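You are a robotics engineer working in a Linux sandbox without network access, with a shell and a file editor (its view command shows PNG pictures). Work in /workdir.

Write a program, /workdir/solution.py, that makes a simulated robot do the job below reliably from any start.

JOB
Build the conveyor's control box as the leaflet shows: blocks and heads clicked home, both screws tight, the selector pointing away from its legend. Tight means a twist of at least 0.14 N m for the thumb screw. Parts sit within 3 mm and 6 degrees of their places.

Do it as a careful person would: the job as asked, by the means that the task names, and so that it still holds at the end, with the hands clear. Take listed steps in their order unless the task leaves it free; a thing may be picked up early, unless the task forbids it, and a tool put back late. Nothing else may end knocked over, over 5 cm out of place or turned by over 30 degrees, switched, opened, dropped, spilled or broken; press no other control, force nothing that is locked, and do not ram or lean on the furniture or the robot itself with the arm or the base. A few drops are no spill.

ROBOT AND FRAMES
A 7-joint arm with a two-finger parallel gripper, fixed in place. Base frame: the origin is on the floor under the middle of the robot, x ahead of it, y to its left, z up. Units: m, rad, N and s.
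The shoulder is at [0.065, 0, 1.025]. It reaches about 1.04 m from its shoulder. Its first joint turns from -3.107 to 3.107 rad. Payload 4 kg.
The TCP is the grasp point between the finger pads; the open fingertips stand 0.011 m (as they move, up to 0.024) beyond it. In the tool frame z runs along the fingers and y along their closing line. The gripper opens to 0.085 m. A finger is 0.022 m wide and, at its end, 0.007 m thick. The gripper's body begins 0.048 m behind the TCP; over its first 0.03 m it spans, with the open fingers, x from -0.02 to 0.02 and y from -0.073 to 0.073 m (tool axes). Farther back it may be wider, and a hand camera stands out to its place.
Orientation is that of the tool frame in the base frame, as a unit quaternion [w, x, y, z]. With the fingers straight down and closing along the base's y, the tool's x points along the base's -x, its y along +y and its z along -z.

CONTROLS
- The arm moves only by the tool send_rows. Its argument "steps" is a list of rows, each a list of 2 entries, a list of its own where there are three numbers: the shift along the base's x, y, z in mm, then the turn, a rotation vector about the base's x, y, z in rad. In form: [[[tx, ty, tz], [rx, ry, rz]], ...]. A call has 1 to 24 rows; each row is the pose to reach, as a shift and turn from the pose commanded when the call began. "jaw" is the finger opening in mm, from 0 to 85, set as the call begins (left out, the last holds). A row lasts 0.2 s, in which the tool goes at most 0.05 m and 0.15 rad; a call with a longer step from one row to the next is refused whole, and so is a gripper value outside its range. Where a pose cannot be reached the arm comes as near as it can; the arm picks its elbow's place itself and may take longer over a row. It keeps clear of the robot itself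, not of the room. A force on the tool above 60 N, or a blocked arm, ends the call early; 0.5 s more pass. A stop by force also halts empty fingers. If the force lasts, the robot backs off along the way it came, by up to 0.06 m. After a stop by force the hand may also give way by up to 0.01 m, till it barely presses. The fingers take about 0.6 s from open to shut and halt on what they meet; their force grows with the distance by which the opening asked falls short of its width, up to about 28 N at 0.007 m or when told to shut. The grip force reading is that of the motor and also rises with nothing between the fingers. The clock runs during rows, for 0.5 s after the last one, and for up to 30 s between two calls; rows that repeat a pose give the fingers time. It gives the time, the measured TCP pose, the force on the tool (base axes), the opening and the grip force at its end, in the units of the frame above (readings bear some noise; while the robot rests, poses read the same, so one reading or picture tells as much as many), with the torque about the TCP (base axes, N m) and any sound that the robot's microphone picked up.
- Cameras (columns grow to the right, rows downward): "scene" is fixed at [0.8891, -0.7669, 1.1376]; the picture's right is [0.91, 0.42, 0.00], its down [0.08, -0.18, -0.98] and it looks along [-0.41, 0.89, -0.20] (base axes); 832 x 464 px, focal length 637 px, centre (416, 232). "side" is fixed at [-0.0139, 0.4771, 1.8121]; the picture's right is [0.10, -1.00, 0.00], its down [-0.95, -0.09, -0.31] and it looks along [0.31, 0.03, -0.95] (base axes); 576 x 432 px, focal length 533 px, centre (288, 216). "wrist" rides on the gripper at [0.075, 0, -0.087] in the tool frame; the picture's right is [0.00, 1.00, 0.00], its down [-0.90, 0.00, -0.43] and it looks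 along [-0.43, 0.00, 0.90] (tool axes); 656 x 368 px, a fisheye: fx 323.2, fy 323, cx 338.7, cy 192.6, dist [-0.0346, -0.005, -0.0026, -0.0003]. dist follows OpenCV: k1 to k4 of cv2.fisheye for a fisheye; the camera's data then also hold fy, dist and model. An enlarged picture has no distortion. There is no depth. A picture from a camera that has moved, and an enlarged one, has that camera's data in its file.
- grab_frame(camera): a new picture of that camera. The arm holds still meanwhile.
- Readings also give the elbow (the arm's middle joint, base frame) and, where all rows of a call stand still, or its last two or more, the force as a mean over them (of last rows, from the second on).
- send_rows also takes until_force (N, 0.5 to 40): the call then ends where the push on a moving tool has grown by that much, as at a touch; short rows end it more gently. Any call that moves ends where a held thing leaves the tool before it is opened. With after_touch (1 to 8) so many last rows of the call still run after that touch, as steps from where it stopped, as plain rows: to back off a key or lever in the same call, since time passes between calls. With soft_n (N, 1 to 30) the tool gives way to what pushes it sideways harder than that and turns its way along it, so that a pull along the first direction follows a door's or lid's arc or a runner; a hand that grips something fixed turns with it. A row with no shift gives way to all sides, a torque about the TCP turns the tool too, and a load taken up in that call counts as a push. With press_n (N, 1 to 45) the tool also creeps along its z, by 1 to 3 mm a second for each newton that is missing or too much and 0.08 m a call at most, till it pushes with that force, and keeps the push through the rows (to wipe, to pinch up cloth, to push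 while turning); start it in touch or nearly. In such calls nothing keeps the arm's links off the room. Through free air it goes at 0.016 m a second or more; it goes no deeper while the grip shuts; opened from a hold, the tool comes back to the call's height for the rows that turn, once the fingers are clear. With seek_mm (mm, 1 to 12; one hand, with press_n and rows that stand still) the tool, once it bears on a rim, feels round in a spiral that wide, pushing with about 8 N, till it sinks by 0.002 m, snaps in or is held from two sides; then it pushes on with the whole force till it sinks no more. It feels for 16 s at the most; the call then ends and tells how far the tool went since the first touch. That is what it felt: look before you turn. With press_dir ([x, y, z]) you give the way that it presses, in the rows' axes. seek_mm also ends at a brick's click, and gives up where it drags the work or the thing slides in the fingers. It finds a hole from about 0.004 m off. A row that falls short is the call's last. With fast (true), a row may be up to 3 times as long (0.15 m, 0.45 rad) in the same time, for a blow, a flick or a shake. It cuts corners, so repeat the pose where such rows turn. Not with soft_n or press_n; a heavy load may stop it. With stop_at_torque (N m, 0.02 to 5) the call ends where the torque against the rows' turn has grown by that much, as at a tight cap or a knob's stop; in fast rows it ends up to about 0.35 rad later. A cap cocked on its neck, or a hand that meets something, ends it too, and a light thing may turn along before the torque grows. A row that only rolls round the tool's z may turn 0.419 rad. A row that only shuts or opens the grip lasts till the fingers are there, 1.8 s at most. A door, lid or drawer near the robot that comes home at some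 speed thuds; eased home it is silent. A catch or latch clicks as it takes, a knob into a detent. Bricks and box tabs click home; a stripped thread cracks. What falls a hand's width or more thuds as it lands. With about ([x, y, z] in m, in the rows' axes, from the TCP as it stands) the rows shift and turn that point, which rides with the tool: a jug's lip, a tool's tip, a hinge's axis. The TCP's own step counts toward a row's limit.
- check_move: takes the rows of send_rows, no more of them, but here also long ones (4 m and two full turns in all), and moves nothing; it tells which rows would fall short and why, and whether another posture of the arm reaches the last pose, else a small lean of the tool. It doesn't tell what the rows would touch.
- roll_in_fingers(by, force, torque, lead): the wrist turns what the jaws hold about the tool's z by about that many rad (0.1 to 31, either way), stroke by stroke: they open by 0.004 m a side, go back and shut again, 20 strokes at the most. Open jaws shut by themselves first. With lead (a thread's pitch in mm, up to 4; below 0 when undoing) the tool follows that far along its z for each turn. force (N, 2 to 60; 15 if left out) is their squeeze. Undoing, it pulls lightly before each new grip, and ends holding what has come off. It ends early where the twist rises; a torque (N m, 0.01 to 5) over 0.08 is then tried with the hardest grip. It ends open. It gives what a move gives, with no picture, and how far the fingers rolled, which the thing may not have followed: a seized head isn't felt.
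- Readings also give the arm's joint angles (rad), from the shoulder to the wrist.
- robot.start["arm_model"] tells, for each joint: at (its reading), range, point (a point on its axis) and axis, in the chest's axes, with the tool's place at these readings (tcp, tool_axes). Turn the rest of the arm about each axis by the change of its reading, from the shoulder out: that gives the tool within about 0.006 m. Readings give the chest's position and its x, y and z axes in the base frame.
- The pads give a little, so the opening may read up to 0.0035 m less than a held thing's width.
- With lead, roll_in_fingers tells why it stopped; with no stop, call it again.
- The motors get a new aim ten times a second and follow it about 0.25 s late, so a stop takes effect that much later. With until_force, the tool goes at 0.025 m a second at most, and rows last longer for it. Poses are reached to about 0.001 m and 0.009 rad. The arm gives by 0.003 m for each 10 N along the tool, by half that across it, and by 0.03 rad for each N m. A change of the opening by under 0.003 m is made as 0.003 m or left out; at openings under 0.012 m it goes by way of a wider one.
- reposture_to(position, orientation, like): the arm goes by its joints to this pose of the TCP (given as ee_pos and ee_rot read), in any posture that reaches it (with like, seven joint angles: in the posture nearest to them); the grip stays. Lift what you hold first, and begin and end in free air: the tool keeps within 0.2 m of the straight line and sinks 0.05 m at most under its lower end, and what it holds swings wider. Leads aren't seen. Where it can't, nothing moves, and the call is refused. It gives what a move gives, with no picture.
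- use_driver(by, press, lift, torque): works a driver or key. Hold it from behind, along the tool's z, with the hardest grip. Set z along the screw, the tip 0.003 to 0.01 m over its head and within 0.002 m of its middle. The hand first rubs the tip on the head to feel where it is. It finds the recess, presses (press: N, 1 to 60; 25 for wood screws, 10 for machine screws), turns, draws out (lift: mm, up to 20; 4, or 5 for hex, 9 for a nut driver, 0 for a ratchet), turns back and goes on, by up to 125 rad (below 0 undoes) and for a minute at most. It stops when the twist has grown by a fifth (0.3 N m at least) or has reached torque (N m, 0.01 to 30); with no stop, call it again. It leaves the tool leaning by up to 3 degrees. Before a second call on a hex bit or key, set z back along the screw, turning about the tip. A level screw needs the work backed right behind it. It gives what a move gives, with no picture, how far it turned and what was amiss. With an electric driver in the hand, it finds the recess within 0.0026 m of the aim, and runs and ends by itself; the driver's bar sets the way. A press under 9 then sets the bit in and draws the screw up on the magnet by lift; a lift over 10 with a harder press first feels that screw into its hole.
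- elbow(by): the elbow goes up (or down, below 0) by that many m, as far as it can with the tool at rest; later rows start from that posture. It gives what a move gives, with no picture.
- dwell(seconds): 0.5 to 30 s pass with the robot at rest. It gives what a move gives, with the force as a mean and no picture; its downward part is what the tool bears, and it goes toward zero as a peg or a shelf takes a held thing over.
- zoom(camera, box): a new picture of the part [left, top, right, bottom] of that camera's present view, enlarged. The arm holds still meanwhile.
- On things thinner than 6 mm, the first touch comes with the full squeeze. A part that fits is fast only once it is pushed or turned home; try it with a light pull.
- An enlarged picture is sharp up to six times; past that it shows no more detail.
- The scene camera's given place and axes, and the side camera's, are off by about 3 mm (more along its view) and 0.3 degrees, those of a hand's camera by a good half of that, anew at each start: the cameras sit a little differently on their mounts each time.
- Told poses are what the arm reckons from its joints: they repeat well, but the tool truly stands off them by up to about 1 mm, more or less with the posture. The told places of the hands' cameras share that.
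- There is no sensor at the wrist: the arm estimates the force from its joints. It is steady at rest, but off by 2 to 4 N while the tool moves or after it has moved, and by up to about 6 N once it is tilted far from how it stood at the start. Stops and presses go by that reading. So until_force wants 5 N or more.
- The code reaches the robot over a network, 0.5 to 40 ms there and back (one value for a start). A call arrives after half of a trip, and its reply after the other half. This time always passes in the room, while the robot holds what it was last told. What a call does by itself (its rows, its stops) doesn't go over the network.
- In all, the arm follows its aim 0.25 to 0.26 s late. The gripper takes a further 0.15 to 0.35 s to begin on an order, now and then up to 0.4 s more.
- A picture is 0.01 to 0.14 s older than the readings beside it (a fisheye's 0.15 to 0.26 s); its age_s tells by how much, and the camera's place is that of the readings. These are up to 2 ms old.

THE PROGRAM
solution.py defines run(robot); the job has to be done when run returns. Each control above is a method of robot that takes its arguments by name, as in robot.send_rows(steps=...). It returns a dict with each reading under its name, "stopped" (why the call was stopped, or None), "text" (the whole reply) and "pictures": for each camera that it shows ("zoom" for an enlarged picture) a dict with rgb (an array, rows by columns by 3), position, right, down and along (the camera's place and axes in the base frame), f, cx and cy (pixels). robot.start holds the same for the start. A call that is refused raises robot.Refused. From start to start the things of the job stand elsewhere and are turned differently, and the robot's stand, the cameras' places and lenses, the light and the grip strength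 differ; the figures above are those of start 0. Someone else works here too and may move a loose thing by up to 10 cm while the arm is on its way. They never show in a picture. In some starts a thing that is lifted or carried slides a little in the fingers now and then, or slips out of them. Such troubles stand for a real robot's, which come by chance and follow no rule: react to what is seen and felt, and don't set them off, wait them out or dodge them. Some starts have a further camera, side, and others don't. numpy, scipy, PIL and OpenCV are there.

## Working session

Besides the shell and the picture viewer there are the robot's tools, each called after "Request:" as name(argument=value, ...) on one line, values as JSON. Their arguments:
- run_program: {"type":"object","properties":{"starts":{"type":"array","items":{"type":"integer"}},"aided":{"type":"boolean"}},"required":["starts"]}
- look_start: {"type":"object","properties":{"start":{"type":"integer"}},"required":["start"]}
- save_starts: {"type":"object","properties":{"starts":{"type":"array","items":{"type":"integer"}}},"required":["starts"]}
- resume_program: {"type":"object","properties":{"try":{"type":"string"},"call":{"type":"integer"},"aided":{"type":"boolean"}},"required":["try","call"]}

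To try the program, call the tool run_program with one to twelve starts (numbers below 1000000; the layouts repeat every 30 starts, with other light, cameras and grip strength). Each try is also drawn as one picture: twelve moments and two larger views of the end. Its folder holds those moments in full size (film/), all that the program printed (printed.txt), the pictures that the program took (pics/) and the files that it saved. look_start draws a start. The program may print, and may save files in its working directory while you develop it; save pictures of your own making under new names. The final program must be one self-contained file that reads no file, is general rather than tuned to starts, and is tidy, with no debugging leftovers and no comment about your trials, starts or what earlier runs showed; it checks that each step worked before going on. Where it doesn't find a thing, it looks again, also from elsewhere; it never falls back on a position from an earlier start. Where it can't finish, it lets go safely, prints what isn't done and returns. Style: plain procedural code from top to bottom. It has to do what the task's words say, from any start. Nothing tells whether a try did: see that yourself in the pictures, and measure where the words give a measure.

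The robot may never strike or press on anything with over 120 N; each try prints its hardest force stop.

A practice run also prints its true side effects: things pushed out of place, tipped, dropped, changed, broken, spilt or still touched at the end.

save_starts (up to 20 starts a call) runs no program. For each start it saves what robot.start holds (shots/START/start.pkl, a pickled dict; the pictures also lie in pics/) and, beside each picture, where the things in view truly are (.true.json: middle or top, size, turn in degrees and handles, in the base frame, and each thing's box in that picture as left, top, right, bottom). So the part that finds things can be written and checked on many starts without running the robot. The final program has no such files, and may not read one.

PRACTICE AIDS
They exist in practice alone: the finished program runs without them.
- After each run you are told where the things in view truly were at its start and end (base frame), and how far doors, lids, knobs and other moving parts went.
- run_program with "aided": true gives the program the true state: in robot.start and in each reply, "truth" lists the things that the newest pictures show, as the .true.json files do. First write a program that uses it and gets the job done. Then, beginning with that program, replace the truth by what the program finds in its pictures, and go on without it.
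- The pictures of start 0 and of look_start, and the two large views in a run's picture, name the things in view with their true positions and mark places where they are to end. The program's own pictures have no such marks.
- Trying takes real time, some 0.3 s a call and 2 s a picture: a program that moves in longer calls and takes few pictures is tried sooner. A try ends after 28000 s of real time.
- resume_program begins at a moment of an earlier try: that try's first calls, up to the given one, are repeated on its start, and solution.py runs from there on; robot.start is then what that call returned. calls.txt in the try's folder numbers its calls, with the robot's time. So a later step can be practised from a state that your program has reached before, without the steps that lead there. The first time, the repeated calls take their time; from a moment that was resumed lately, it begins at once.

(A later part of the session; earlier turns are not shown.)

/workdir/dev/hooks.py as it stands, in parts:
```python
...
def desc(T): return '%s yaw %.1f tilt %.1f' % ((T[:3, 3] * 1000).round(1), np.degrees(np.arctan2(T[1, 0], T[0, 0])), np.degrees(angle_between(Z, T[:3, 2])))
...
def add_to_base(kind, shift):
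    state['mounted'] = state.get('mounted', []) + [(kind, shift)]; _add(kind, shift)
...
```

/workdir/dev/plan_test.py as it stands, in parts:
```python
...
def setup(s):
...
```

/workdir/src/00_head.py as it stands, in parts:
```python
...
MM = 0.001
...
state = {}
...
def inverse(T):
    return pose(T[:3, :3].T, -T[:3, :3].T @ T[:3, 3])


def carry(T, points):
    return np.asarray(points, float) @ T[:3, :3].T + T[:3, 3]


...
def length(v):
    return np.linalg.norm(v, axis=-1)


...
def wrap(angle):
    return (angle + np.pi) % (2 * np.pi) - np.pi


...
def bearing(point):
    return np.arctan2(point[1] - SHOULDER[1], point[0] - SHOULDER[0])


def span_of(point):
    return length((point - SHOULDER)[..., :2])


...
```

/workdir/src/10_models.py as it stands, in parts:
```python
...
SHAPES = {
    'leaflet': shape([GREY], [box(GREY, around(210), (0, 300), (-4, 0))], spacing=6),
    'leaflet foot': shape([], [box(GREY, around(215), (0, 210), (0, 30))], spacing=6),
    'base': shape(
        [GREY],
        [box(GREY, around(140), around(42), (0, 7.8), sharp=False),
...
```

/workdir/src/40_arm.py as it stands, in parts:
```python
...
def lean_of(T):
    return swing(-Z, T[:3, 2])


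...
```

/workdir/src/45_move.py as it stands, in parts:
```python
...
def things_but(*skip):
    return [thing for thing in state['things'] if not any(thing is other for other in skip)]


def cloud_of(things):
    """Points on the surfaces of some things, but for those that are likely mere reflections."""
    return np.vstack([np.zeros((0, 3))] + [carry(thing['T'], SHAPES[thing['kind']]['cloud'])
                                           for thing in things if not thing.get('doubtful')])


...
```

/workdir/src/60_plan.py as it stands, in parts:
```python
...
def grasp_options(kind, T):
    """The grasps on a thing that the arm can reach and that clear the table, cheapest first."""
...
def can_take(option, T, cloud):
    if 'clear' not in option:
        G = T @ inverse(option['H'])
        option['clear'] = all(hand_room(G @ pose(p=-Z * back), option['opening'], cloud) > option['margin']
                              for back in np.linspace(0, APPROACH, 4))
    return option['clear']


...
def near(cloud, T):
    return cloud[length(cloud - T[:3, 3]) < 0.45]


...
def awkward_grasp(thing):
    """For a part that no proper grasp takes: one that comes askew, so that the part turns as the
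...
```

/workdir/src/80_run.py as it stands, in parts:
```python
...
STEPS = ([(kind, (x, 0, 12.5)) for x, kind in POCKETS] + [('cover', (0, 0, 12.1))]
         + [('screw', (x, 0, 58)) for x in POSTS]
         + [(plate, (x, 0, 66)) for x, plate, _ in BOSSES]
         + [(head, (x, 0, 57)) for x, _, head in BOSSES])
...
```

```bash
cd /workdir; cat src/70_work.py src/80_run.py
```

```text
# ---------------------------------------------------------------- picking and setting down

def set_jaw(opening):
    call('send_rows', steps=[STILL] * 2, jaw=min(opening / MM, 85))


def holding():
    return state['held'] and -4.5 * MM < gap() - state['held']['width'] < 3 * MM


def check_grip():
    if not holding():
        raise Mishap(f"the {state['held']['kind']} is not in the fingers")


def look_again(thing, views):
    """A thing's pose after a last look from where the hand stands; it must not have been moved."""
    kind, middle = thing['kind'], middle_of(thing)
    screens = screens_of([other for other in things_but(thing) if is_large(other['kind'])], middle)
    view = close_up(middle + CUBE * 0.8 * SHAPES[kind]['radius'])
    T, share = fit(kind, thing['T'], [view], LYING * (1, 1, 0.2, 0.2, 0.2, 1), 1.5 * MM, screens)
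    note('before grip', (T - thing['T'])[:3, 3] * 1000, round(share, 2))  #dev
    if share < 0.45 * thing['share'] or (apart(T, thing['T']) > (2.5 * MM, 0.1)).any():
        raise Mishap(f'the {kind} has been moved')
    return fit(kind, thing['T'], views + [view], UPRIGHT if is_level(T) else FREE / 20, MM, screens)[0]


def feel_for_table(T, G, opening):
    """Lets the fingertips down beside a thin plate till they touch; returns the plate's pose."""
    set_jaw(opening)
    reply = follow([shifted(G, -Z * depth * MM) for depth in range(1, 6)], until_force=5)
    tips = hand_bottom(tool(), gap())
    note('table touch', (tips - np.array([T[2, 3], state['z']])) * 1000, reply['ft_force'], bool(reply['stopped']))  #dev
    if not reply['stopped'] and tool()[2, 3] < G[2, 3] - 3.5 * MM:
        settle(shifted(G, -Z * 0.7 * MM))
    elif is_level(T) and abs(T[2, 3] - state['z']) < 2.5 * MM:
        return shifted(T, Z * np.clip(tips - T[2, 3], -2 * MM, MM))
    return T


def grip(thing, way, views):
    """Shuts the fingers on a thing with the planned grasp."""
    kind = thing['kind']
    travel(thing['T'] @ inverse(way['H']) @ pose(p=-Z * APPROACH), way['opening'])
    T = look_again(thing, views)
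    G = T @ inverse(way['H'])
    settle(G @ pose(p=-Z * 0.03), MM)
    move(paced(straight(tool(), G), 0.01), until_force=10)
    settle(G)
    if kind.endswith('plate'):
        T = feel_for_table(T, G, max(way['width'] + 0.005, way['opening'] - 0.009))
    set_jaw(0)
    H = inverse(tool()) @ T
    at = carry(H, way['at'])
    H = shifted(turned_about(H, turn(swing(H[:3, :3] @ way['line'], Y)), at), -Y * at[1])
    state['held'] = dict(way, kind=kind, H=H, clear=True)
    if kind != 'base':
        state['things'] = things_but(thing)
    note('gripped', round(gap() * 1000, 1), state['reading']['grasp_force'], state['reading']['ft_force'], (tool() - G)[:3, 3] * 1000)  #dev
    check_grip()


def lift(height):
    move(paced(straight(tool(), drawn_in(shifted(tool(), Z * height), 0.726)), 0.01))


def held_view(*points):
    """An enlarged picture of the held part and of some further points."""
    held = state['held']
    check_grip()
    corners = carry(tool() @ held['H'], SHAPES[held['kind']]['corners'] * 1.3)
    view = close_up(np.vstack((corners,) + points))
    keep('held', (view, held, state['base']))  #dev
    return view


def measure_held(view):
    """Sees whether the held part has slid down or tipped in the fingers, and how far."""
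    held, hand = state['held'], view['tool']
    kind, T = held['kind'], hand @ held['H']
    down, results = unit(hand[:3, :3].T @ -Z * (1, 0, 1)), []
    axes = hand[:3, :3] @ np.stack([np.cross(Y, down), Y, down], 1)
    pivot = carry(hand, Z * (tip_depth(held['width']) - 0.006))
    for drop, tip in product((0, 4, 8, 12), (0, -1, 1)):
        guess = turned_about(T, turn(hand[:3, 1] * tip * 0.004 / SHAPES[kind]['radius']), pivot)
        give = np.array([0.8 * MM if results else 0.04 * MM, 0.02 * MM, 0.01, 0.0005, 0.3, 0.0005])
        results.append(fit(kind, shifted(guess, axes[:, 2] * drop * MM), [view], give, 1.5 * MM, axes=axes))
        if results[0][1] > SURE:
            break
    seen, share = max(results, key=lambda result: result[1] + 0.06 * (result is results[0]))
    moved = length(carry(seen, SHAPES[kind]['corners']) - carry(T, SHAPES[kind]['corners'])).max()
    H = inverse(hand) @ seen  #dev
    note('in hand', (H - held['H'])[:3, 3] * 1000, np.degrees(turn_of(H[:3, :3] @ held['H'][:3, :3].T))[1].round(1), round(share, 2), round(results[0][1], 2), 'moved %.1f' % (moved * 1000))  #dev
    if share > 0.2 and moved > 1.5 * MM:
        held['H'] = inverse(hand) @ seen


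def measure_base(view):
    """Brings the base's pose up to date from one picture."""
    base, held = state['base'], state['held']
    screens = [(SHAPES[held['kind']]['solids'], view['tool'] @ held['H'])] if held else []
    give = np.array([0.5 * MM, 0.5 * MM, 0.02 * MM, 0.0001, 0.0001, 0.01])
    T, share = max((fit('base', base['T'], [view], give, reach * MM, screens) for reach in (1.2, 4)),
                   key=lambda result: result[1])
    note('base', (inverse(base['T']) @ T)[:2, 3] * 1000, np.degrees(turn_of(T[:3, :3] @ base['T'][:3, :3].T))[2].round(2), round(share, 2))  #dev
    if share < 0.35:
        raise Mishap('the base has been moved')
    base['T'] = T


def let_go():
    """Takes the load off, opens the fingers and draws them back; returns the thing let go."""
    load = call('send_rows', steps=[STILL] * 2)['ft_force'][2]
    if load > 4:
        follow([shifted(tool(), Z * (min(load, 30) - 2) * 0.33 * MM)], 1)
    thing = dict(kind=state['held']['kind'], T=tool() @ state['held']['H'], score=np.inf)
    set_jaw(gap() + 0.008)
    state['held'] = None
    follow(paced(straight(tool(), drawn_in(tool() @ pose(p=-Z * APPROACH), 0.726)), 0.012), 1)
    return thing


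def lower(goal, start):
    """Goes down to a pose from a height above it, and a little farther, till something touches;
    returns how far above the pose that is."""
    settle(shifted(goal, Z * start))
    follow([shifted(goal, Z * height) for height in np.arange(start - 2 * MM, -5 * MM, -2 * MM)],
           until_force=6)
    note('touch', (tool() - goal)[:3, 3] * 1000, state['reading']['ft_force'])  #dev
    check_grip()
    return tool()[2, 3] - goal[2, 3]


def set_down(place):
    """Sets the held part on the table."""
    held = state['held']
    travel(shifted(place @ inverse(held['H']), Z * 0.02))
    measure_held(held_view())
    G = place @ inverse(held['H'])
    G = shifted(G, Z * max(0, state['z'] - hand_bottom(G, held['width'])))
    lower(G, 6 * MM)
    thing = let_go()
    if angle_between(thing['T'][:3, 2], Z) < 0.3:
        thing['T'] = laid(thing['kind'], levelled(thing['kind'], thing['T'])[:3, :3], middle_of(thing))
    state['things'].append(thing)


def put_aside():
    """Sets the held part down wherever there is room for it."""
    held, cloud = state['held'], cloud_of(state['things'])
    kind, T = held['kind'], tool() @ held['H']
    way = next(ways_by_table(kind, T, cloud, [held], 0.03), None)
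    set_down(way['place'] if way else laid(kind, T[:3, :3], free_spots(kind, T, cloud)[0]))


def pulled(T, x, shift):
    """Where the base ends when its point at x is pulled: sideways it turns about a point beyond
    its middle."""
    lever = x + 0.084 ** 2 / x
    along, across = T[:3, :2].T @ shift
    return shifted(turned_about(T, turn(Z * across / lever), carry(T, X * (x - lever))), T[:3, 0] * along)


def bring_base_near():
    """Slides the base toward the robot, end by end, till the hand can stand upright over both posts."""
    base, posts = state['base'], np.outer(POSTS, X) * MM
    for _ in range(5):
        if span_of(carry(base['T'], posts)).max() < 0.7:
            return
        views, cloud = inspect(base), cloud_of(things_but(base))
        T, whole = base['T'], cloud_of(state['things'])
        end = max(posts, key=lambda post: span_of(carry(T, post)))
        pull = outward(carry(T, end)) * (0.692 - span_of(carry(T, end)))
        options = [option for option in grasp_options('base', T) if option['at'] @ end > 0]
        for option, yaw in product(options, (0, -0.3, 0.3, -0.6, 0.6)):
            goal = pulled(T, option['at'][0], turn(Z * yaw) @ pull / np.cos(yaw))
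            if (can_take(option, T, whole) and thing_room('base', goal, cloud) > 0
                    and can_put(option, goal, cloud, 0)):
                break
        else:
            break
        grip(base, option, views)
        move(paced(straight(tool(), goal @ inverse(state['held']['H'])), 0.004, 0.03), until_force=30)
        base['T'] = levelled('base', let_go()['T'])
        locate_base()
    raise Mishap('the base is out of reach')


# ---------------------------------------------------------------- mounting

HOVER = 0.012
PITCH = 0.8 * MM
SCREW_TRAVEL = 5 * MM


def entry_of(kind):
    """How far above its seat a part first meets the box."""
    return dict(block=5, cover=50, screw=8, plate=4.3, head=13)[kind.split()[-1]] * MM


def snaps_home(kind):
    return kind.endswith(('block', 'head'))


def aim(seat):
    """Holds the part over its seat and measures both. Returns the tool pose that seats it, or
    None if the part has slid so that the hand no longer fits there."""
    held, base = state['held'], state['base']
    height = Z * (entry_of(held['kind']) + HOVER)
    if held['kind'] == 'cover':
        aside = base['T'][:3, 1] * -np.sign(base['T'][:3, 1] @ outward(base['T'][:3, 3])) * 0.08
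        travel(drawn_in(shifted(base['T'] @ seat @ inverse(held['H']), height + aside)))
        measure_base(close_up(carry(base['T'], SHAPES['base']['corners'])))
    for _ in range(3):
        over = shifted(base['T'] @ seat @ inverse(held['H']), height)
        travel(over)
        view = held_view(carry(base['T'] @ seat, CUBE * (0.055, 0.05, 0)))
        measure_held(view)
        if held['kind'] != 'cover':
            measure_base(view)
        goal = base['T'] @ seat @ inverse(held['H'])
        if (apart(shifted(goal, height), over) < (3 * MM, 0.04)).all():
            break
        release = shifted(base['T'] @ seat, Z * 4 * MM * (not snaps_home(held['kind'])))
        if not can_put(held, release, cloud_of(state['things']), 0.02):
            return None
    return goal


def push_home(goal):
    """Lowers the held part on its seat and presses it; returns whether it seems to be home."""
    kind, snaps = state['held']['kind'], state['snaps']

    def home():
        return state['snaps'] > snaps if snaps_home(kind) else tool()[2, 3] - goal[2, 3] < 2.6 * MM
    lower(goal, entry_of(kind) + 3 * MM)
    for seek in ({}, {'seek_mm': 2}):
        if not home():
            check_grip()
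            reply = call('send_rows', steps=[STILL] * 8, press_dir=[0, 0, -1], press_n=24 if snaps_home(kind) else 8, **seek)
            note('pressed', seek, (tool() - goal)[:3, 3] * 1000, reply['ft_force'], state['snaps'] - snaps)  #dev
    return home()


def is_seated(thing, seat):
    """Whether a part that merely rests on its seat lies there."""
    T, turns = inverse(state['base']['T']) @ thing['T'], SHAPES[thing['kind']]['turns']
    note('seated?', desc(shifted(T, -seat)))  #dev
    return (not snaps_home(thing['kind']) and (np.abs(T[:3, 3] - seat) < (2 * MM, 2 * MM, 1.8 * MM)).all()
            and angle_between(T[:3, 2], Z) < 0.002 / SHAPES[thing['kind']]['radius']
            and (not turns or angle_between(T[:3, 0], X) < 0.07))


def seen_at(kind, seat):
    """A part that should be on its seat, as one picture from where the hand stands shows it."""
    base = state['base']
    view = close_up(carry(base['T'], seat + CUBE * (0.055, 0.05, 0)))
    keep('seat', (view, kind, seat, base))  #dev
    measure_base(view)
    give = np.array([0.1 * MM, 0.1 * MM, 0.01, 0.02, 0.02, 0.1])
    T, share = max((fit(kind, base['T'] @ pose(p=seat + Z * up * MM), [view], give, 1.5 * MM,
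                        [(SHAPES['base']['solids'], base['T'])]) for up in (0, 3, 6)),
                   key=lambda result: result[1])
    note('seen at', desc(shifted(inverse(base['T']) @ T, -seat)), round(share, 2))  #dev
    return dict(kind=kind, T=T, share=share, score=np.inf)


def mount(seat):
    """Puts the held part on its seat and lets go; returns whether it is known to be there."""
    kind = state['held']['kind']
    for _ in range(3):
        goal = aim(seat)
        if goal is None:
            break
        if push_home(goal):
            thing = let_go()
            if snaps_home(kind):
                return True
            state['things'].append(thing)
            if kind != 'cover':
                thing.update(seen_at(kind, seat[:3, 3]))
                if thing['share'] > FAIR and is_seated(thing, seat[:3, 3]):
                    state['things'] = things_but(thing)
                    return True
            return False
        lift(entry_of(kind) + HOVER)
    put_aside()
    return False


def tighten(seat):
    """Turns a thumb screw down, stroke by stroke, till it takes the twist that is asked."""
    base, stroke = state['base'], 3.0
    lead = PITCH * stroke / (2 * np.pi)

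    def at_head(roll):
        height = 17 * MM + tip_depth(0.018) - state['sunk']
        return tool_pose(carry(base['T'], seat) + Z * height, np.zeros(3), roll)

    def go_to_head(roll):
        travel(shifted(at_head(roll), Z * 0.035), 0.03)
        measure_base(close_up(carry(base['T'], seat + CUBE * (0.06, 0.05, 0))))
        settle(shifted(at_head(roll), Z * 0.02), MM)
        move(paced(straight(tool(), at_head(roll)), 0.01), until_force=10)
    if state['sunk'] < SCREW_TRAVEL - 1.8 * lead:
        go_to_head(stroke / 2)
        while state['sunk'] < SCREW_TRAVEL - 1.8 * lead - 0.2 * MM:
            back = stroke / 2 - roll_of(tool())
            call('send_rows', steps=[[[0, 0, 0], [0, 0, s * back]] for s in np.linspace(0, 1, 11)], jaw=30)
            settle(at_head(stroke / 2), 0.7 * MM)
            rows = [[[0, 0, -s * lead / MM], [0, 0, -s * stroke]] for s in np.linspace(0, 1, 13)]
            call('send_rows', steps=rows, jaw=0, stop_at_torque=0.45)
            note('stroke', round(gap() * 1000, 1), (tool() - at_head(0))[:3, 3] * 1000, state['reading']['stopped'])  #dev
            if abs(gap() - 0.0185) > 3 * MM:
                raise Mishap('the screw is not in the fingers')
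            state['sunk'] += lead
        set_jaw(0.03)
        lift(0.03)
    for _ in range(6):
        go_to_head(0)
        settle(at_head(0))
        reply = call('roll_in_fingers', by=9, lead=PITCH / MM, torque=0.18, force=28)
        note('rolled', [line for line in reply['text'].splitlines() if 'rolled' in line], reply['stopped'])  #dev
        set_jaw(0.03)
        lift(APPROACH)
        screw = seen_at('screw', seat - Z * SCREW_TRAVEL)
        proud = (inverse(base['T']) @ screw['T'])[2, 3] - seat[2] + SCREW_TRAVEL
        if 'rose to the torque' in (reply['stopped'] or '') and proud < 2.5 * MM:
            return
    raise Mishap('the screw does not get tight')


# ---------------------------------------------------------------- the job

STEPS = ([(kind, (x, 0, 12.5)) for x, kind in POCKETS] + [('cover', (0, 0, 12.1))]
         + [('screw', (x, 0, 58)) for x in POSTS]
         + [(plate, (x, 0, 66)) for x, plate, _ in BOSSES]
         + [(head, (x, 0, 57)) for x, _, head in BOSSES])


def candidates(kind, alike):
    """The listed things of a kind, the surest first, and if asked those that look like it."""
    def suits(thing):
        return thing['kind'] == kind or alike and not (
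            is_large(kind) or is_large(thing['kind']) or 'share' in thing
            or set(SHAPES[kind]['colours']).isdisjoint(SHAPES[thing['kind']]['colours']))
    return sorted(filter(suits, state['things']), key=lambda thing: (thing['kind'] != kind, -thing['score']))


def find(kind):
    """A part of this kind, looked at closely, and its pictures."""
    for attempt in range(3):
        if attempt:
            survey()
            inspect(state['base'])
        for thing in candidates(kind, attempt > 0):
            try:
                views = inspect(thing)
            except Mishap as mishap:
                note('find:', mishap)  #dev
                continue
            if thing['kind'] == kind:
                return thing, views
    raise Mishap(f'no {kind} is to be seen')


def fetch_and_mount(kind, seat):
    """Brings a part to its seat, setting it down on the way if it needs another grasp."""
    bring_base_near()
    for _ in range(6):
        thing, views = find(kind)
        if is_seated(thing, seat):
            state['things'] = things_but(thing)
            return
        way = plan(kind, thing['T'], seat, cloud_of(things_but(thing)))
        way = way or awkward_grasp(thing)
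        note('plan', round(way['cost'], 2), 'width %.0f/%.0f' % (way['width'] * 1000, way['opening'] * 1000), 'lean', length(lean_of(thing['T'] @ inverse(way['H']))).round(2), 'roll', roll_of(thing['T'] @ inverse(way['H'])).round(2), 'place' in way and desc(way['place']))  #dev
        grip(thing, way, views)
        lift(0.02)
        if 'place' in way:
            set_down(way['place'])
        elif 'seat' not in way:
            put_aside()
        elif mount(way['seat']):
            return
    raise Mishap(f'the {kind} does not go on its seat')


def free_hand():
    """Sets down what the hand still holds, lists what it has lost, and takes the hand up."""
    if holding() and state['held']['kind'] != 'base':
        try:
            put_aside()
        except Mishap:
            if holding():
                follow(paced(straight(tool(), shifted(tool(), -Z * 0.2)), 0.005), until_force=6)
    if state['held']:
        lost, thing = not holding(), let_go()
        if lost:
            thing['T'] = laid(thing['kind'], thing['T'][:3, :3], middle_of(thing))
        if thing['kind'] != 'base':
            state['things'].append(thing)
    if gap() < 0.027:
        set_jaw(0.03)
    rise(0.2)


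def persist(step, *arguments):
    """Does a step, again after each mishap; returns whether it got done. A part that was heard
    to snap home is done with, whatever came after."""
    snaps = state['snaps']
    for attempt in range(8):
        state['vary'] = 0.5 * min(attempt, 2)
        try:
            if state['snaps'] > snaps:
                if state['held']:
                    let_go()
                return True
            if attempt:
                free_hand()
            if attempt and state['calibrated']:
                locate_base()
            if attempt in (3, 5):
                survey()
                locate_base()
            step(*arguments)
            return True
        except (Mishap, ValueError) as mishap:
            print(f'Trying again: {mishap}')
            note('MISHAP', mishap)  #dev
            if isinstance(mishap, ValueError): import traceback; note(traceback.format_exc())  #dev
    return False


def get_ready():
    if RESUME: return  #dev
    pictures = [view_of(state['robot'].start['pictures'][name]) for name in ('scene', 'wrist')]
    state['table'] = state['table'] or find_table(pictures)
    survey()
    calibrate()


def take_step(kind, seat):
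    """Mounts one part and makes it one with the base; returns whether that worked."""
    checkpoint(len(state.get('mounted', [])), kind)  #dev
    if not persist(fetch_and_mount, kind, seat):
        return False
    if kind == 'screw':
        state['sunk'] = 0
        if not persist(tighten, seat):
            return False
        seat = seat - Z * SCREW_TRAVEL
    add_to_base(kind, seat)
    state['left'][kind] -= 1
    return kind != 'cover' or persist(locate_base)


def run(robot):
    lens = view_of(robot.start['pictures']['wrist'])
    state.update(robot=robot, reading=robot.start, aim=None, snaps=0, held=None, lens=lens,
                 z=0.74, table=None, base=None, things=[], calibrated=False, mount_error=np.eye(4),
                 left={kind: SHAPES[kind]['count'] for kind, _ in STEPS})
    state['mount'] = inverse(tool()) @ lens['told']
    steps = list(STEPS)
    if RESUME: steps = steps[resumed():]  #dev
    if persist(get_ready):
        while steps and take_step(steps[0][0], np.array(steps[0][1]) * MM):
            del steps[0]
    checkpoint(len(STEPS) - len(steps), 'end')  #dev
    state['calibrated'] = False
    persist(free_hand)
    print('Not done: ' + ', '.join(kind for kind, _ in steps) if steps else 'The box is built.')
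```

```bash
cd /workdir; cat src/50_look.py; cat dev/plan_test.py
```

```text
# ---------------------------------------------------------------- looking

SURE, FAIR = 0.6, 0.33  # Shares of a shape's edges that a fit has to find.
UPRIGHT = np.array([0.03, 0.03, 0.002, 0.001, 0.001, 1])


def survey_poses(vary):
    """Two rows of poses that look down on the whole table, shifted at random by up to so much."""
    table, half = state['table']
    poses = []
    for depth, count, side in ((0.03, 5, 1), (0.33, 6, -1)):
        for y in np.linspace(-side, side, count) * (half[1] - 0.13):
            eye = carry(table, DICE.uniform(-vary, vary, 3) + (depth - half[0], y, 0.4))
            eyes = [eye + outward(eye) * shift for shift in sorted(np.arange(-0.4, 0.4, 0.01), key=abs)]
            poses += islice(filter(reachable, (aimed(e, e - Z, table[:3, 0]) for e in eyes)), 1)
    return min(poses, poses[::-1], key=lambda order: apart(order[0], tool())[0])


def flipped(T):
    return T @ pose(turn(Z * np.pi))


def outlined(thing, views):
    """A large thing's pose, fitted to its edges in the survey's pictures."""
    kind, middle = thing['kind'], middle_of(thing)
    give, reach = UPRIGHT * (1, 1, 1 + 4 * (kind == 'leaflet'), 1, 1, 1), 0.06 * SHAPES[kind]['radius']
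    guesses = [turned_about(thing['T'], turn(Z * yaw), middle) for yaw in (-0.08, 0, 0.08)]
    return best_fit([fit(kind, T, views, give, size) for T in guesses for size in (reach, reach / 3)])[0]


def survey():
    """Looks over the whole table and lists anew all that lies on it."""
    views, first = [], not state['things']
    poses = survey_poses(0 if first else 0.05)
    if first:
        rise(poses[0][2, 3] - state['z'])
        reposture(poses[0])
    for T in poses:
        travel(T, 0.085)
        views.append(glance())
    if first:
        state['table'] = find_table(views)
    keep('survey', views)  #dev
    things = recognise(views, [], [kind for kind in SHAPES if state['left'].get(kind, 1)])
    for thing in things:
        better = sum(other['kind'] == thing['kind'] and other['score'] > thing['score'] for other in things)
        thing['doubtful'] = thing['score'] < 300 and better >= state['left'].get(thing['kind'], 1)
        if is_large(thing['kind']):
            thing['T'] = outlined(thing, views)
    note('survey', [(t['kind'], desc(t['T']), int(t['score'])) for t in things])  #dev
    base = next((thing for thing in things if thing['kind'] == 'base'), state['base'])
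    if not base:
        raise Mishap('the base is not to be seen')
    if state['base'] and base['T'][:3, 0] @ state['base']['T'][:3, 0] < 0:
        base['T'] = flipped(base['T'])
    state.update(base=base, things=[base] + [thing for thing in things if thing is not base])


def viewpoints(thing, reach, rolls):
    """Tool poses that look at a thing from that far: cost, direction to the camera and pose."""
    model, target = SHAPES[thing['kind']], middle_of(thing)
    cloud, screens = cloud_of(state['things']), screens_of(things_but(thing), target)
    marks = carry(thing['T'], model['points'][::len(model['points']) // 30])
    for tilt in (0.3, 0.55, 0.8):
        for heading in bearing(target) + np.arange(8) * np.pi / 4:
            way = turn(Z * heading) @ turn(Y * tilt) @ Z
            eye = target + reach * way
            lost = sum(hidden(solids, T, eye, marks, -MM).mean() for solids, T in screens)
            for roll in rolls:
                T = aimed(eye, target, turn(Z * (bearing(target) + roll)) @ -Y)
                if (reachable(T, 0.715) and abs(roll_of(T)) < 2.5
                        and passes(T, 0.085, cloud, state['z'] + 0.03)):
                    yield (tilt + 4 * lost + 0.7 * length(lean_of(T))
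                           + 0.15 * abs(roll_of(T) - roll_of(tool()))), way, T


def stereo(thing, reach=None, rolls=(-1.4, 0, 1.4)):
    """Two enlarged pictures of a thing from different sides."""
    model = SHAPES[thing['kind']]
    reach = reach or (0.27 if is_large(thing['kind']) else 0.2)
    options = [(cost + state['vary'] * DICE.uniform(), way, T) for cost, way, T in viewpoints(thing, reach, rolls)]
    options = sorted(options, key=lambda option: option[0])[:40]
    pairs = [(a[0] + b[0] + 6 * max(0, 0.58 - angle_between(a[1], b[1]))
              + 0.2 * abs(roll_of(a[2]) - roll_of(b[2])), a[2], b[2])
             for i, a in enumerate(options) for b in options[:i]]
    views = []
    for T in sorted(min(pairs, key=lambda pair: pair[0])[1:] if pairs else [],
                    key=lambda T: length((T - tool())[:3, 3])):
        travel(T, 0.085)
        views.append(close_up(np.vstack([carry(thing['T'], model['corners']),
                                         middle_of(thing) + CUBE * (0.036, 0.036, 0)])))
    return views


def is_level(T):
    return angle_between(T[:3, 2], Z) < 0.01


def levelled(kind, T):
    middle = carry(T, SHAPES[kind]['middle'])
    return turned_about(T, turn(swing(T[:3, 2], Z)), middle)


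def brightness(views, points):
    return np.mean([sample(view['rgb'], project(view, points[None])).mean() for view in views])


def colour_score(kind, T, views):
    for view in views:
        if 'chart' not in view:
            view['chart'] = chart_of(view)
    return scores(kind, T[None, :3, :3], T[None, :3, 3], [view['chart'] for view in views])[0]


def facing(kind, T, views):
    """A pose or the same turned end for end, whichever suits the colours in the pictures."""
    note('facing', kind, [int(colour_score(kind, one, views)) for one in (T, flipped(T))])  #dev
    return max(T, flipped(T), key=lambda one: colour_score(kind, one, views))


def overturned(block):
    return block @ pose(turn(Y * np.pi), Z * 27.9 * MM)


def refined(guess, views, screens):
    """A guess fitted to the pictures' edges; a thing that is nearly upright is taken as that."""
    kind = guess['kind']
    T, share = fit(kind, guess['T'], views, FREE * (1, 1, 1, 0.1, 0.1, 1), 3 * MM, screens)
    if kind == 'terminal block':
        note('   ends', [int(colour_score(kind, one, views)) for one in (T, overturned(T))])  #dev
        if colour_score(kind, overturned(T), views) > colour_score(kind, T, views) + 15:
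            T, share = fit(kind, overturned(T), views, FREE / 30, MM, screens)
    if angle_between(T[:3, 2], Z) < (0.015 if is_large(kind) else 0.09):
        level, level_share = fit(kind, levelled(kind, T), views, UPRIGHT, MM, screens)
        if level_share > share - 0.03:
            T, share = level, level_share
    if kind == 'selector head':
        line = np.outer(np.linspace(5, 13, 9), Y * MM) + Z * 41.7 * MM
        if brightness(views, carry(flipped(T), line)) > brightness(views, carry(T, line)):
            T, share = fit(kind, flipped(T), views, FREE / 30, MM, screens)
    return dict(guess, T=T, share=share, doubtful=False)


def variants(thing):
    """Poses that a thing's rough pose may be mistaken for."""
    kind, T, middle = thing['kind'], thing['T'], middle_of(thing)
    if is_large(kind):
        return [T @ pose(p=X * shift * MM) for shift in (0, -5, 5, -11, 11)]
    if kind in ('green block', 'red block', 'lamp block') and T[2, 2] < 0.7:
        return [T, overturned(T)]
    axis, angles = T[:3, 2], [0]
    if kind.endswith('plate'):
        angles = np.arange(4) * np.pi / 2
    elif kind == 'selector head':
        angles = np.arange(6) * np.pi / 6
    elif kind == 'screw' and abs(T[2, 2]) < 0.3:
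        axis, angles, middle = Z, np.arange(16) * np.pi / 8, carry(T, Z * 0.02)
    return [turned_about(T, turn(axis * angle), middle) for angle in angles]


def guesses_at(spot, charts):
    """Rough poses of all the small parts that could make the patch nearest to a spot."""
    def remoteness(patch):
        (area, _, pixel, _), chart = patch
        return length(project(chart, spot) - pixel) / chart['focal'][0] - np.sqrt(area) / 200
    patches = [(blob, chart) for chart in charts for blob in blobs(chart)]
    if not patches:
        return []
    (_, colour, pixel, _), chart = min(patches, key=remoteness)
    guesses = [guess for kind in SHAPES
               if colour in SHAPES[kind]['colours'] and not is_large(kind) and state['left'][kind]
               for guess in search(kind, chart, pixel, charts, True)]
    guesses.sort(key=lambda guess: -guess['score'])
    return guesses[:8] + [guess for guess in guesses[8:] if guess['kind'] == 'screw']


def identify(thing, views):
    """What the pictures show at a thing's place: the thing itself, refined, or a better guess."""
    kind, spot, others = thing['kind'], middle_of(thing), things_but(thing)
    screens = screens_of([other for other in others if is_large(other['kind'])], spot)

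    def best_variant(guess):
        return max((refined(dict(guess, T=T), views, screens) for T in variants(guess)),
                   key=lambda result: result['share'])
    results = [best_variant(thing)]
    note('identify', kind, desc(results[0]['T']), round(results[0]['share'], 2))  #dev
    if is_large(kind):
        return dict(results[0], T=facing(kind, results[0]['T'], views)) if kind == 'cover' else results[0]
    if results[0]['share'] > SURE and colour_score(kind, results[0]['T'], views) > 100:
        return results[0]
    charts = [chart_of(view) for view in views]
    for other in others:
        explain(charts, other['kind'], other['T'])
    results += [best_variant(guess) for guess in guesses_at(spot, charts)]
    for result in results:
        result['score'] = colour_score(result['kind'], result['T'], views)
        result['share'] *= result['score'] > 100
    most = max(1, max(result['score'] for result in results))
    results.sort(key=lambda result: -result['share'] * (most + result['score']))
    note('   searched', [(r['kind'], desc(r['T']), round(r['share'], 2), int(r['score'])) for r in results[:4]])  #dev
    return results[0]


def inspect(thing):
    """Looks closely at a thing and brings its entry up to date; returns the pictures."""
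    for _ in range(3):
        views, before = stereo(thing), middle_of(thing)
        keep('inspect', (views, thing, things_but(thing)))  #dev
        result = identify(thing, views) if views else dict(share=0)
        if result['share'] < FAIR:
            break
        thing.update(result)
        if length(middle_of(thing) - before) < 0.02:
            return views
    if thing is not state['base']:
        state['things'] = things_but(thing)
    raise Mishap(f"the {thing['kind']} is not where it was")


def locate_base():
    """Looks at the base where it was, and for it if it is no longer there."""
    try:
        inspect(state['base'])
    except Mishap:
        survey()
        inspect(state['base'])


def calibrate():
    """Measures the table's height and the camera's seat on the hand, by looking at the base."""
    base = state['base']
    views = [view for roll, reach in ((-2.1, 0.3), (-0.7, 0.19), (0.7, 0.3), (2.1, 0.19))
             for view in stereo(base, reach, [roll])]
    keep('calibrate', (views, base))  #dev
    fits = [fit('base', T, views, UPRIGHT * (1, 1, 5, 1, 1, 1), 5 * MM) for T in variants(base)[:3]]
    T = facing('base', levelled('base', best_fit(fits)[0]), views)
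    for shifts, reach in (((-4, 0, 4), 3 * MM), ((0,), MM)):
        T, error = fit_mount(T, views, shifts, reach)
    T, share = fit('base', T, views, UPRIGHT, 0.5 * MM)
    note('calibrated', desc(T), round(share, 2), error[:3, 3] * 1000, turn_of(error[:3, :3]) * 1000)  #dev
    if share < 0.5:
        raise Mishap('the base is not where it was')
    for thing in things_but(base):
        thing['T'] = shifted(thing['T'], Z * (T[2, 3] - state['z']))
    base['T'] = T
    state.update(mount_error=error, z=T[2, 3], calibrated=True)
exec(open('dev/rec.py').read().split("if __name__")[0])
def note(*a): pass
def setup(s):
    st=pickle.load(open(f'shots/{s}/start.pkl','rb')); vs={k:view_of(p) for k,p in st['pictures'].items()}
    state.update(reading=st,z=0.74,held=None,mount_error=np.eye(4),lens=vs['wrist'],left={k:SHAPES[k]['count'] for k,_ in STEPS},surveys=0)
    state['mount']=inverse(tool())@vs['wrist']['told']; state['table']=find_table([vs['scene'],vs['wrist']])
    things=[]
    for t in truth(s):
        if t['kind'] in SHAPES and t['kind']!='leaflet':
            R=turn(Z*np.radians(t['yaw']))@turn(X*np.radians(t['tilt'] if t['tilt']>60 else 0))
            things.append(dict(kind=t['kind'],T=laid(t['kind'],R,np.array(t['centre']))))
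    state['things']=things; state['base']=[t for t in things if t['kind']=='base'][0]
if __name__=='__main__':
  bare=SHAPES['base']
  for s in map(int,sys.argv[1:]):
    SHAPES['base']=bare; setup(s); out=[]; t0=time.time()
    n=len(survey_poses(0.0))
    for kind,seat in STEPS:
        seat=np.array(seat)*MM
        c=[t for t in state['things'] if t['kind']==kind]
        if c:
            t=time.time(); th=c[0]; way=plan(kind,th['T'],seat,cloud_of(things_but(th))); dt=time.time()-t
            if not way: out.append(f'{kind} NONE r={span_of(th["T"][:3,3]):.2f}')
            elif 'place' in way or way['cost']>2 or dt>3: out.append('%s r%.2f lean%.0f c%.1f %s %.0fs'%(kind,span_of(th['T'][:3,3]),np.degrees(length(lean_of(th['T']@inverse(way['H'])))),way['cost'],'P' if 'place' in way else '',dt))
            state['things']=things_but(th)
        add_to_base(kind,seat)
    print(s,n,state['table'][1],'%.0fs'%(time.time()-t0),'; '.join(out),flush=True)
```

```bash
cd /workdir; export OPENBLAS_NUM_THREADS=1; cat > /tmp/t14.py <<'E'
import sys; sys.argv=['x']
src=open('dev/plan_test.py').read().split("if __name__")[0]
exec(src)
setup(14)
for t in state['things']: print(t['kind'],desc(t['T']), round(span_of(t['T'][:3,3]),3))
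for kind,seat in STEPS[:7]:
    c=[t for t in state['things'] if t['kind']==kind]; state['things']=things_but(c[0]); add_to_base(kind,np.array(seat)*MM)
th=[t for t in state['things'] if t['kind']=='cover'][0]
T=th['T']; cloud=cloud_of(things_but(th))
opts=grasp_options('cover',T)
print(len(opts))
at=np.vstack([near(cloud,T),carry(T,SHAPES['cover']['cloud'])])
for o in opts[:10]: print(round(o['cost'],2), np.degrees(length(lean_of(T@inverse(o['H'])))).round(), can_take(o,T,at))
print(np.degrees(bearing(T[:3,3])))
E
python3 /tmp/t14.py; cat dev/build.py; cat dev/hooks.py
```

```text
"""build.py            -> solution.py with dev hooks
   build.py final      -> without
   build.py RUN STEP   -> with hooks, resuming from that step's checkpoint (prints the call number)"""
import sys,glob,pickle,base64,zlib
src=''.join(open(f).read() for f in sorted(glob.glob('/workdir/src/*.py')))
if sys.argv[1:]==['final']:
    src=''.join(l for l in src.splitlines(True) if not l.rstrip().endswith('#dev'))
else:
    src+=open('/workdir/dev/hooks.py').read()
    if len(sys.argv)==3:
        f=open(f'/workdir/runs/{sys.argv[1]}/checkpoints.pkl','rb')
        while True:
            c=pickle.load(f)
            if c[0]==int(sys.argv[2]): break
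        src+='RESUME = %r\n'%base64.b64encode(zlib.compress(pickle.dumps(c))).decode(); print('call',c[1])
open('/workdir/solution.py','w').write(src); compile(src,'solution.py','exec')


# ---- development hooks
import pickle, time, base64, zlib
np.set_printoptions(precision=2, suppress=True, linewidth=200)
LOG = open('log.txt', 'w'); CALLS = open('trace.txt', 'w'); T0 = time.time(); COUNT = [0, 0]; KEPT = []; RESUME = None
def desc(T): return '%s yaw %.1f tilt %.1f' % ((T[:3, 3] * 1000).round(1), np.degrees(np.arctan2(T[1, 0], T[0, 0])), np.degrees(angle_between(Z, T[:3, 2])))
def note(*a):
    print(COUNT[0], *a, file=LOG, flush=True)
    pass
def trace(control, arguments, reply):
    COUNT[0] += 1
    heard = [l for l in reply['text'].splitlines() if l.startswith('heard')]
    print(COUNT[0], control, len(arguments.get('steps', '')), {k: v for k, v in arguments.items() if k != 'steps'}, reply.get('ee_pos'), reply.get('ft_force'), reply.get('finger_gap'), reply.get('joint angles'), heard, reply['stopped'], file=CALLS, flush=True)
    if [h for h in heard if h != 'heard: snap'] or reply['stopped'] and 'as much as' not in reply['stopped']: note('   >', heard, (reply['stopped'] or '')[:90])
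def slim(x):
    if isinstance(x, dict):
        return {k: (cv2.imencode('.jpg', v, [1, 95])[1] if k == 'rgb' else slim(v)) for k, v in x.items() if k not in ('smooth', 'chart')}
    if isinstance(x, (list, tuple)): return [slim(v) for v in x]
    return x
def keep(name, data):
    extra = {k: state.get(k) for k in ('z', 'table', 'left', 'mounted', 'mat colour', 'mount_error')}
    with open('kept.pkl', 'ab') as f: pickle.dump((COUNT[0], name, slim(data), extra), f)
_add = add_to_base
def add_to_base(kind, shift):
    state['mounted'] = state.get('mounted', []) + [(kind, shift)]; _add(kind, shift)
def checkpoint(number, kind):
    note('==== step', number, kind, 'real %.0f s cpu %.0f s clock %s' % (time.time() - T0, time.process_time(), state['reading'].get('clock')))
    s = {k: v for k, v in state.items() if k not in ('robot', 'reading', 'lens', 'charts')}
    with open('checkpoints.pkl', 'ab') as f: pickle.dump((number, COUNT[0], s), f)
def resumed():
    if RESUME is None: return None
    number, COUNT[0], s = pickle.loads(zlib.decompress(base64.b64decode(RESUME)))
    state.update(s); state['mounted'] = []
    for kind, shift in s.get('mounted', []): add_to_base(kind, shift)
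    state['lens'] = view_of(state['robot'].grab_frame(camera='wrist')['pictures']['wrist']); COUNT[0] += 1
    return numberTraceback (most recent call last):
  File "/tmp/t14.py", line 3, in <module>
    exec(src)
    ~~~~^^^^^
  File "<string>", line 1
    exec(open('dev/rec.py').read().split("
                                         ^
SyntaxError: unterminated string literal (detected at line 1)
```

View /workdir/shots/14/pics/000_scene.png

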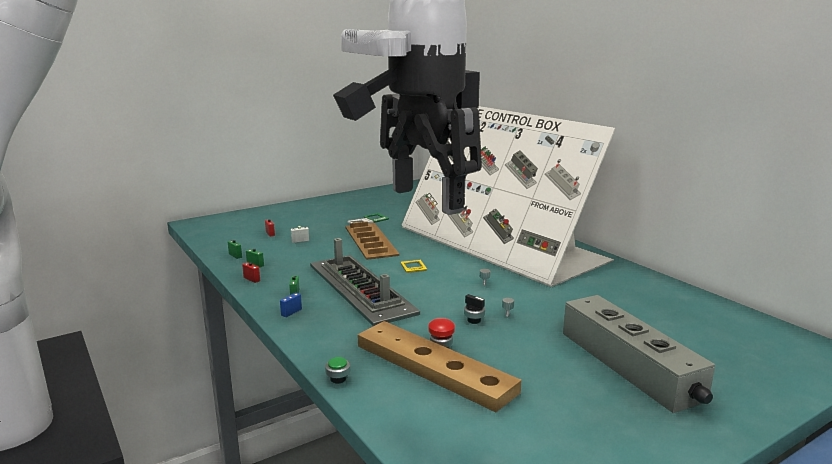

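```bash
cd /workdir; export OPENBLAS_NUM_THREADS=1; cat > /tmp/t14.py <<'E'
import sys; sys.argv=['x']
src=open('dev/plan_test.py').read().split("\nif __name__")[0]
exec(src)
setup(14)
for kind,seat in STEPS[:7]:
    c=[t for t in state['things'] if t['kind']==kind]; state['things']=things_but(c[0]); add_to_base(kind,np.array(seat)*MM)
th=[t for t in state['things'] if t['kind']=='cover'][0]
T=th['T']; cloud=cloud_of(things_but(th))
print(desc(T),span_of(T[:3,3]))
opts=grasp_options('cover',T)
print(len(opts))
at=np.vstack([near(cloud,T),carry(T,SHAPES['cover']['cloud'])])
for o in opts[:10]: print(round(o['cost'],2), np.degrees(length(lean_of(T@inverse(o['H'])))).round(), can_take(o,T,at))
print(np.degrees(bearing(T[:3,3])))
w=awkward_grasp(th); G=T@inverse(w['H']); print(w['cost'],w['opening'],desc(G),w['H'].round(3), lean_of(G))
for s in range(30):
    setup(s); th=[t for t in state['things'] if t['kind']=='cover'][0]; T=th['T']
    print(s, round(span_of(T[:3,3]),3), np.degrees(wrap(2*(np.arctan2(T[1,0],T[0,0])-bearing(T[:3,3])))/2).round(), end=' | ')
E
python3 /tmp/t14.py
```

```text
[ 785.73 -308.09  740.  ] yaw -99.00 tilt 0.0 0.788415507509884
0
-23.002176052193917
1.3695573231051859 0.08130000000000001 [ 780.2  -307.21  787.24] yaw -99.00 tilt 162.8 [[ 1.    -0.     0.    -0.   ]
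 [-0.    -0.955 -0.296  0.009]
 [-0.     0.296 -0.955  0.047]
 [ 0.     0.     0.     1.   ]] [-0.047 -0.296  0.   ]
0 0.653 -71.0 | 1 0.682 -84.0 | 2 0.575 -80.0 | 3 0.787 -19.0 | 4 0.646 86.0 | 5 0.676 -72.0 | 6 0.639 -67.0 | 7 0.713 -68.0 | 8 0.628 36.0 | 9 0.685 12.0 | 10 0.494 -4.0 | 11 0.713 -87.0 | 12 0.469 -41.0 | 13 0.636 -86.0 | 14 0.788 -76.0 | 15 0.607 -71.0 | 16 0.709 -71.0 | 17 0.717 -39.0 | 18 0.684 77.0 | 19 0.645 -80.0 | 20 0.708 79.0 | 21 0.615 -51.0 | 22 0.597 -87.0 | 23 0.661 -62.0 | 24 0.608 90.0 | 25 0.778 32.0 | 26 0.756 -55.0 | 27 0.644 -87.0 | 28 0.695 -28.0 | 29 0.65 -58.0 | 
```

```bash
cd /workdir; python3 dev/build.py
```

```text
(no output)
```

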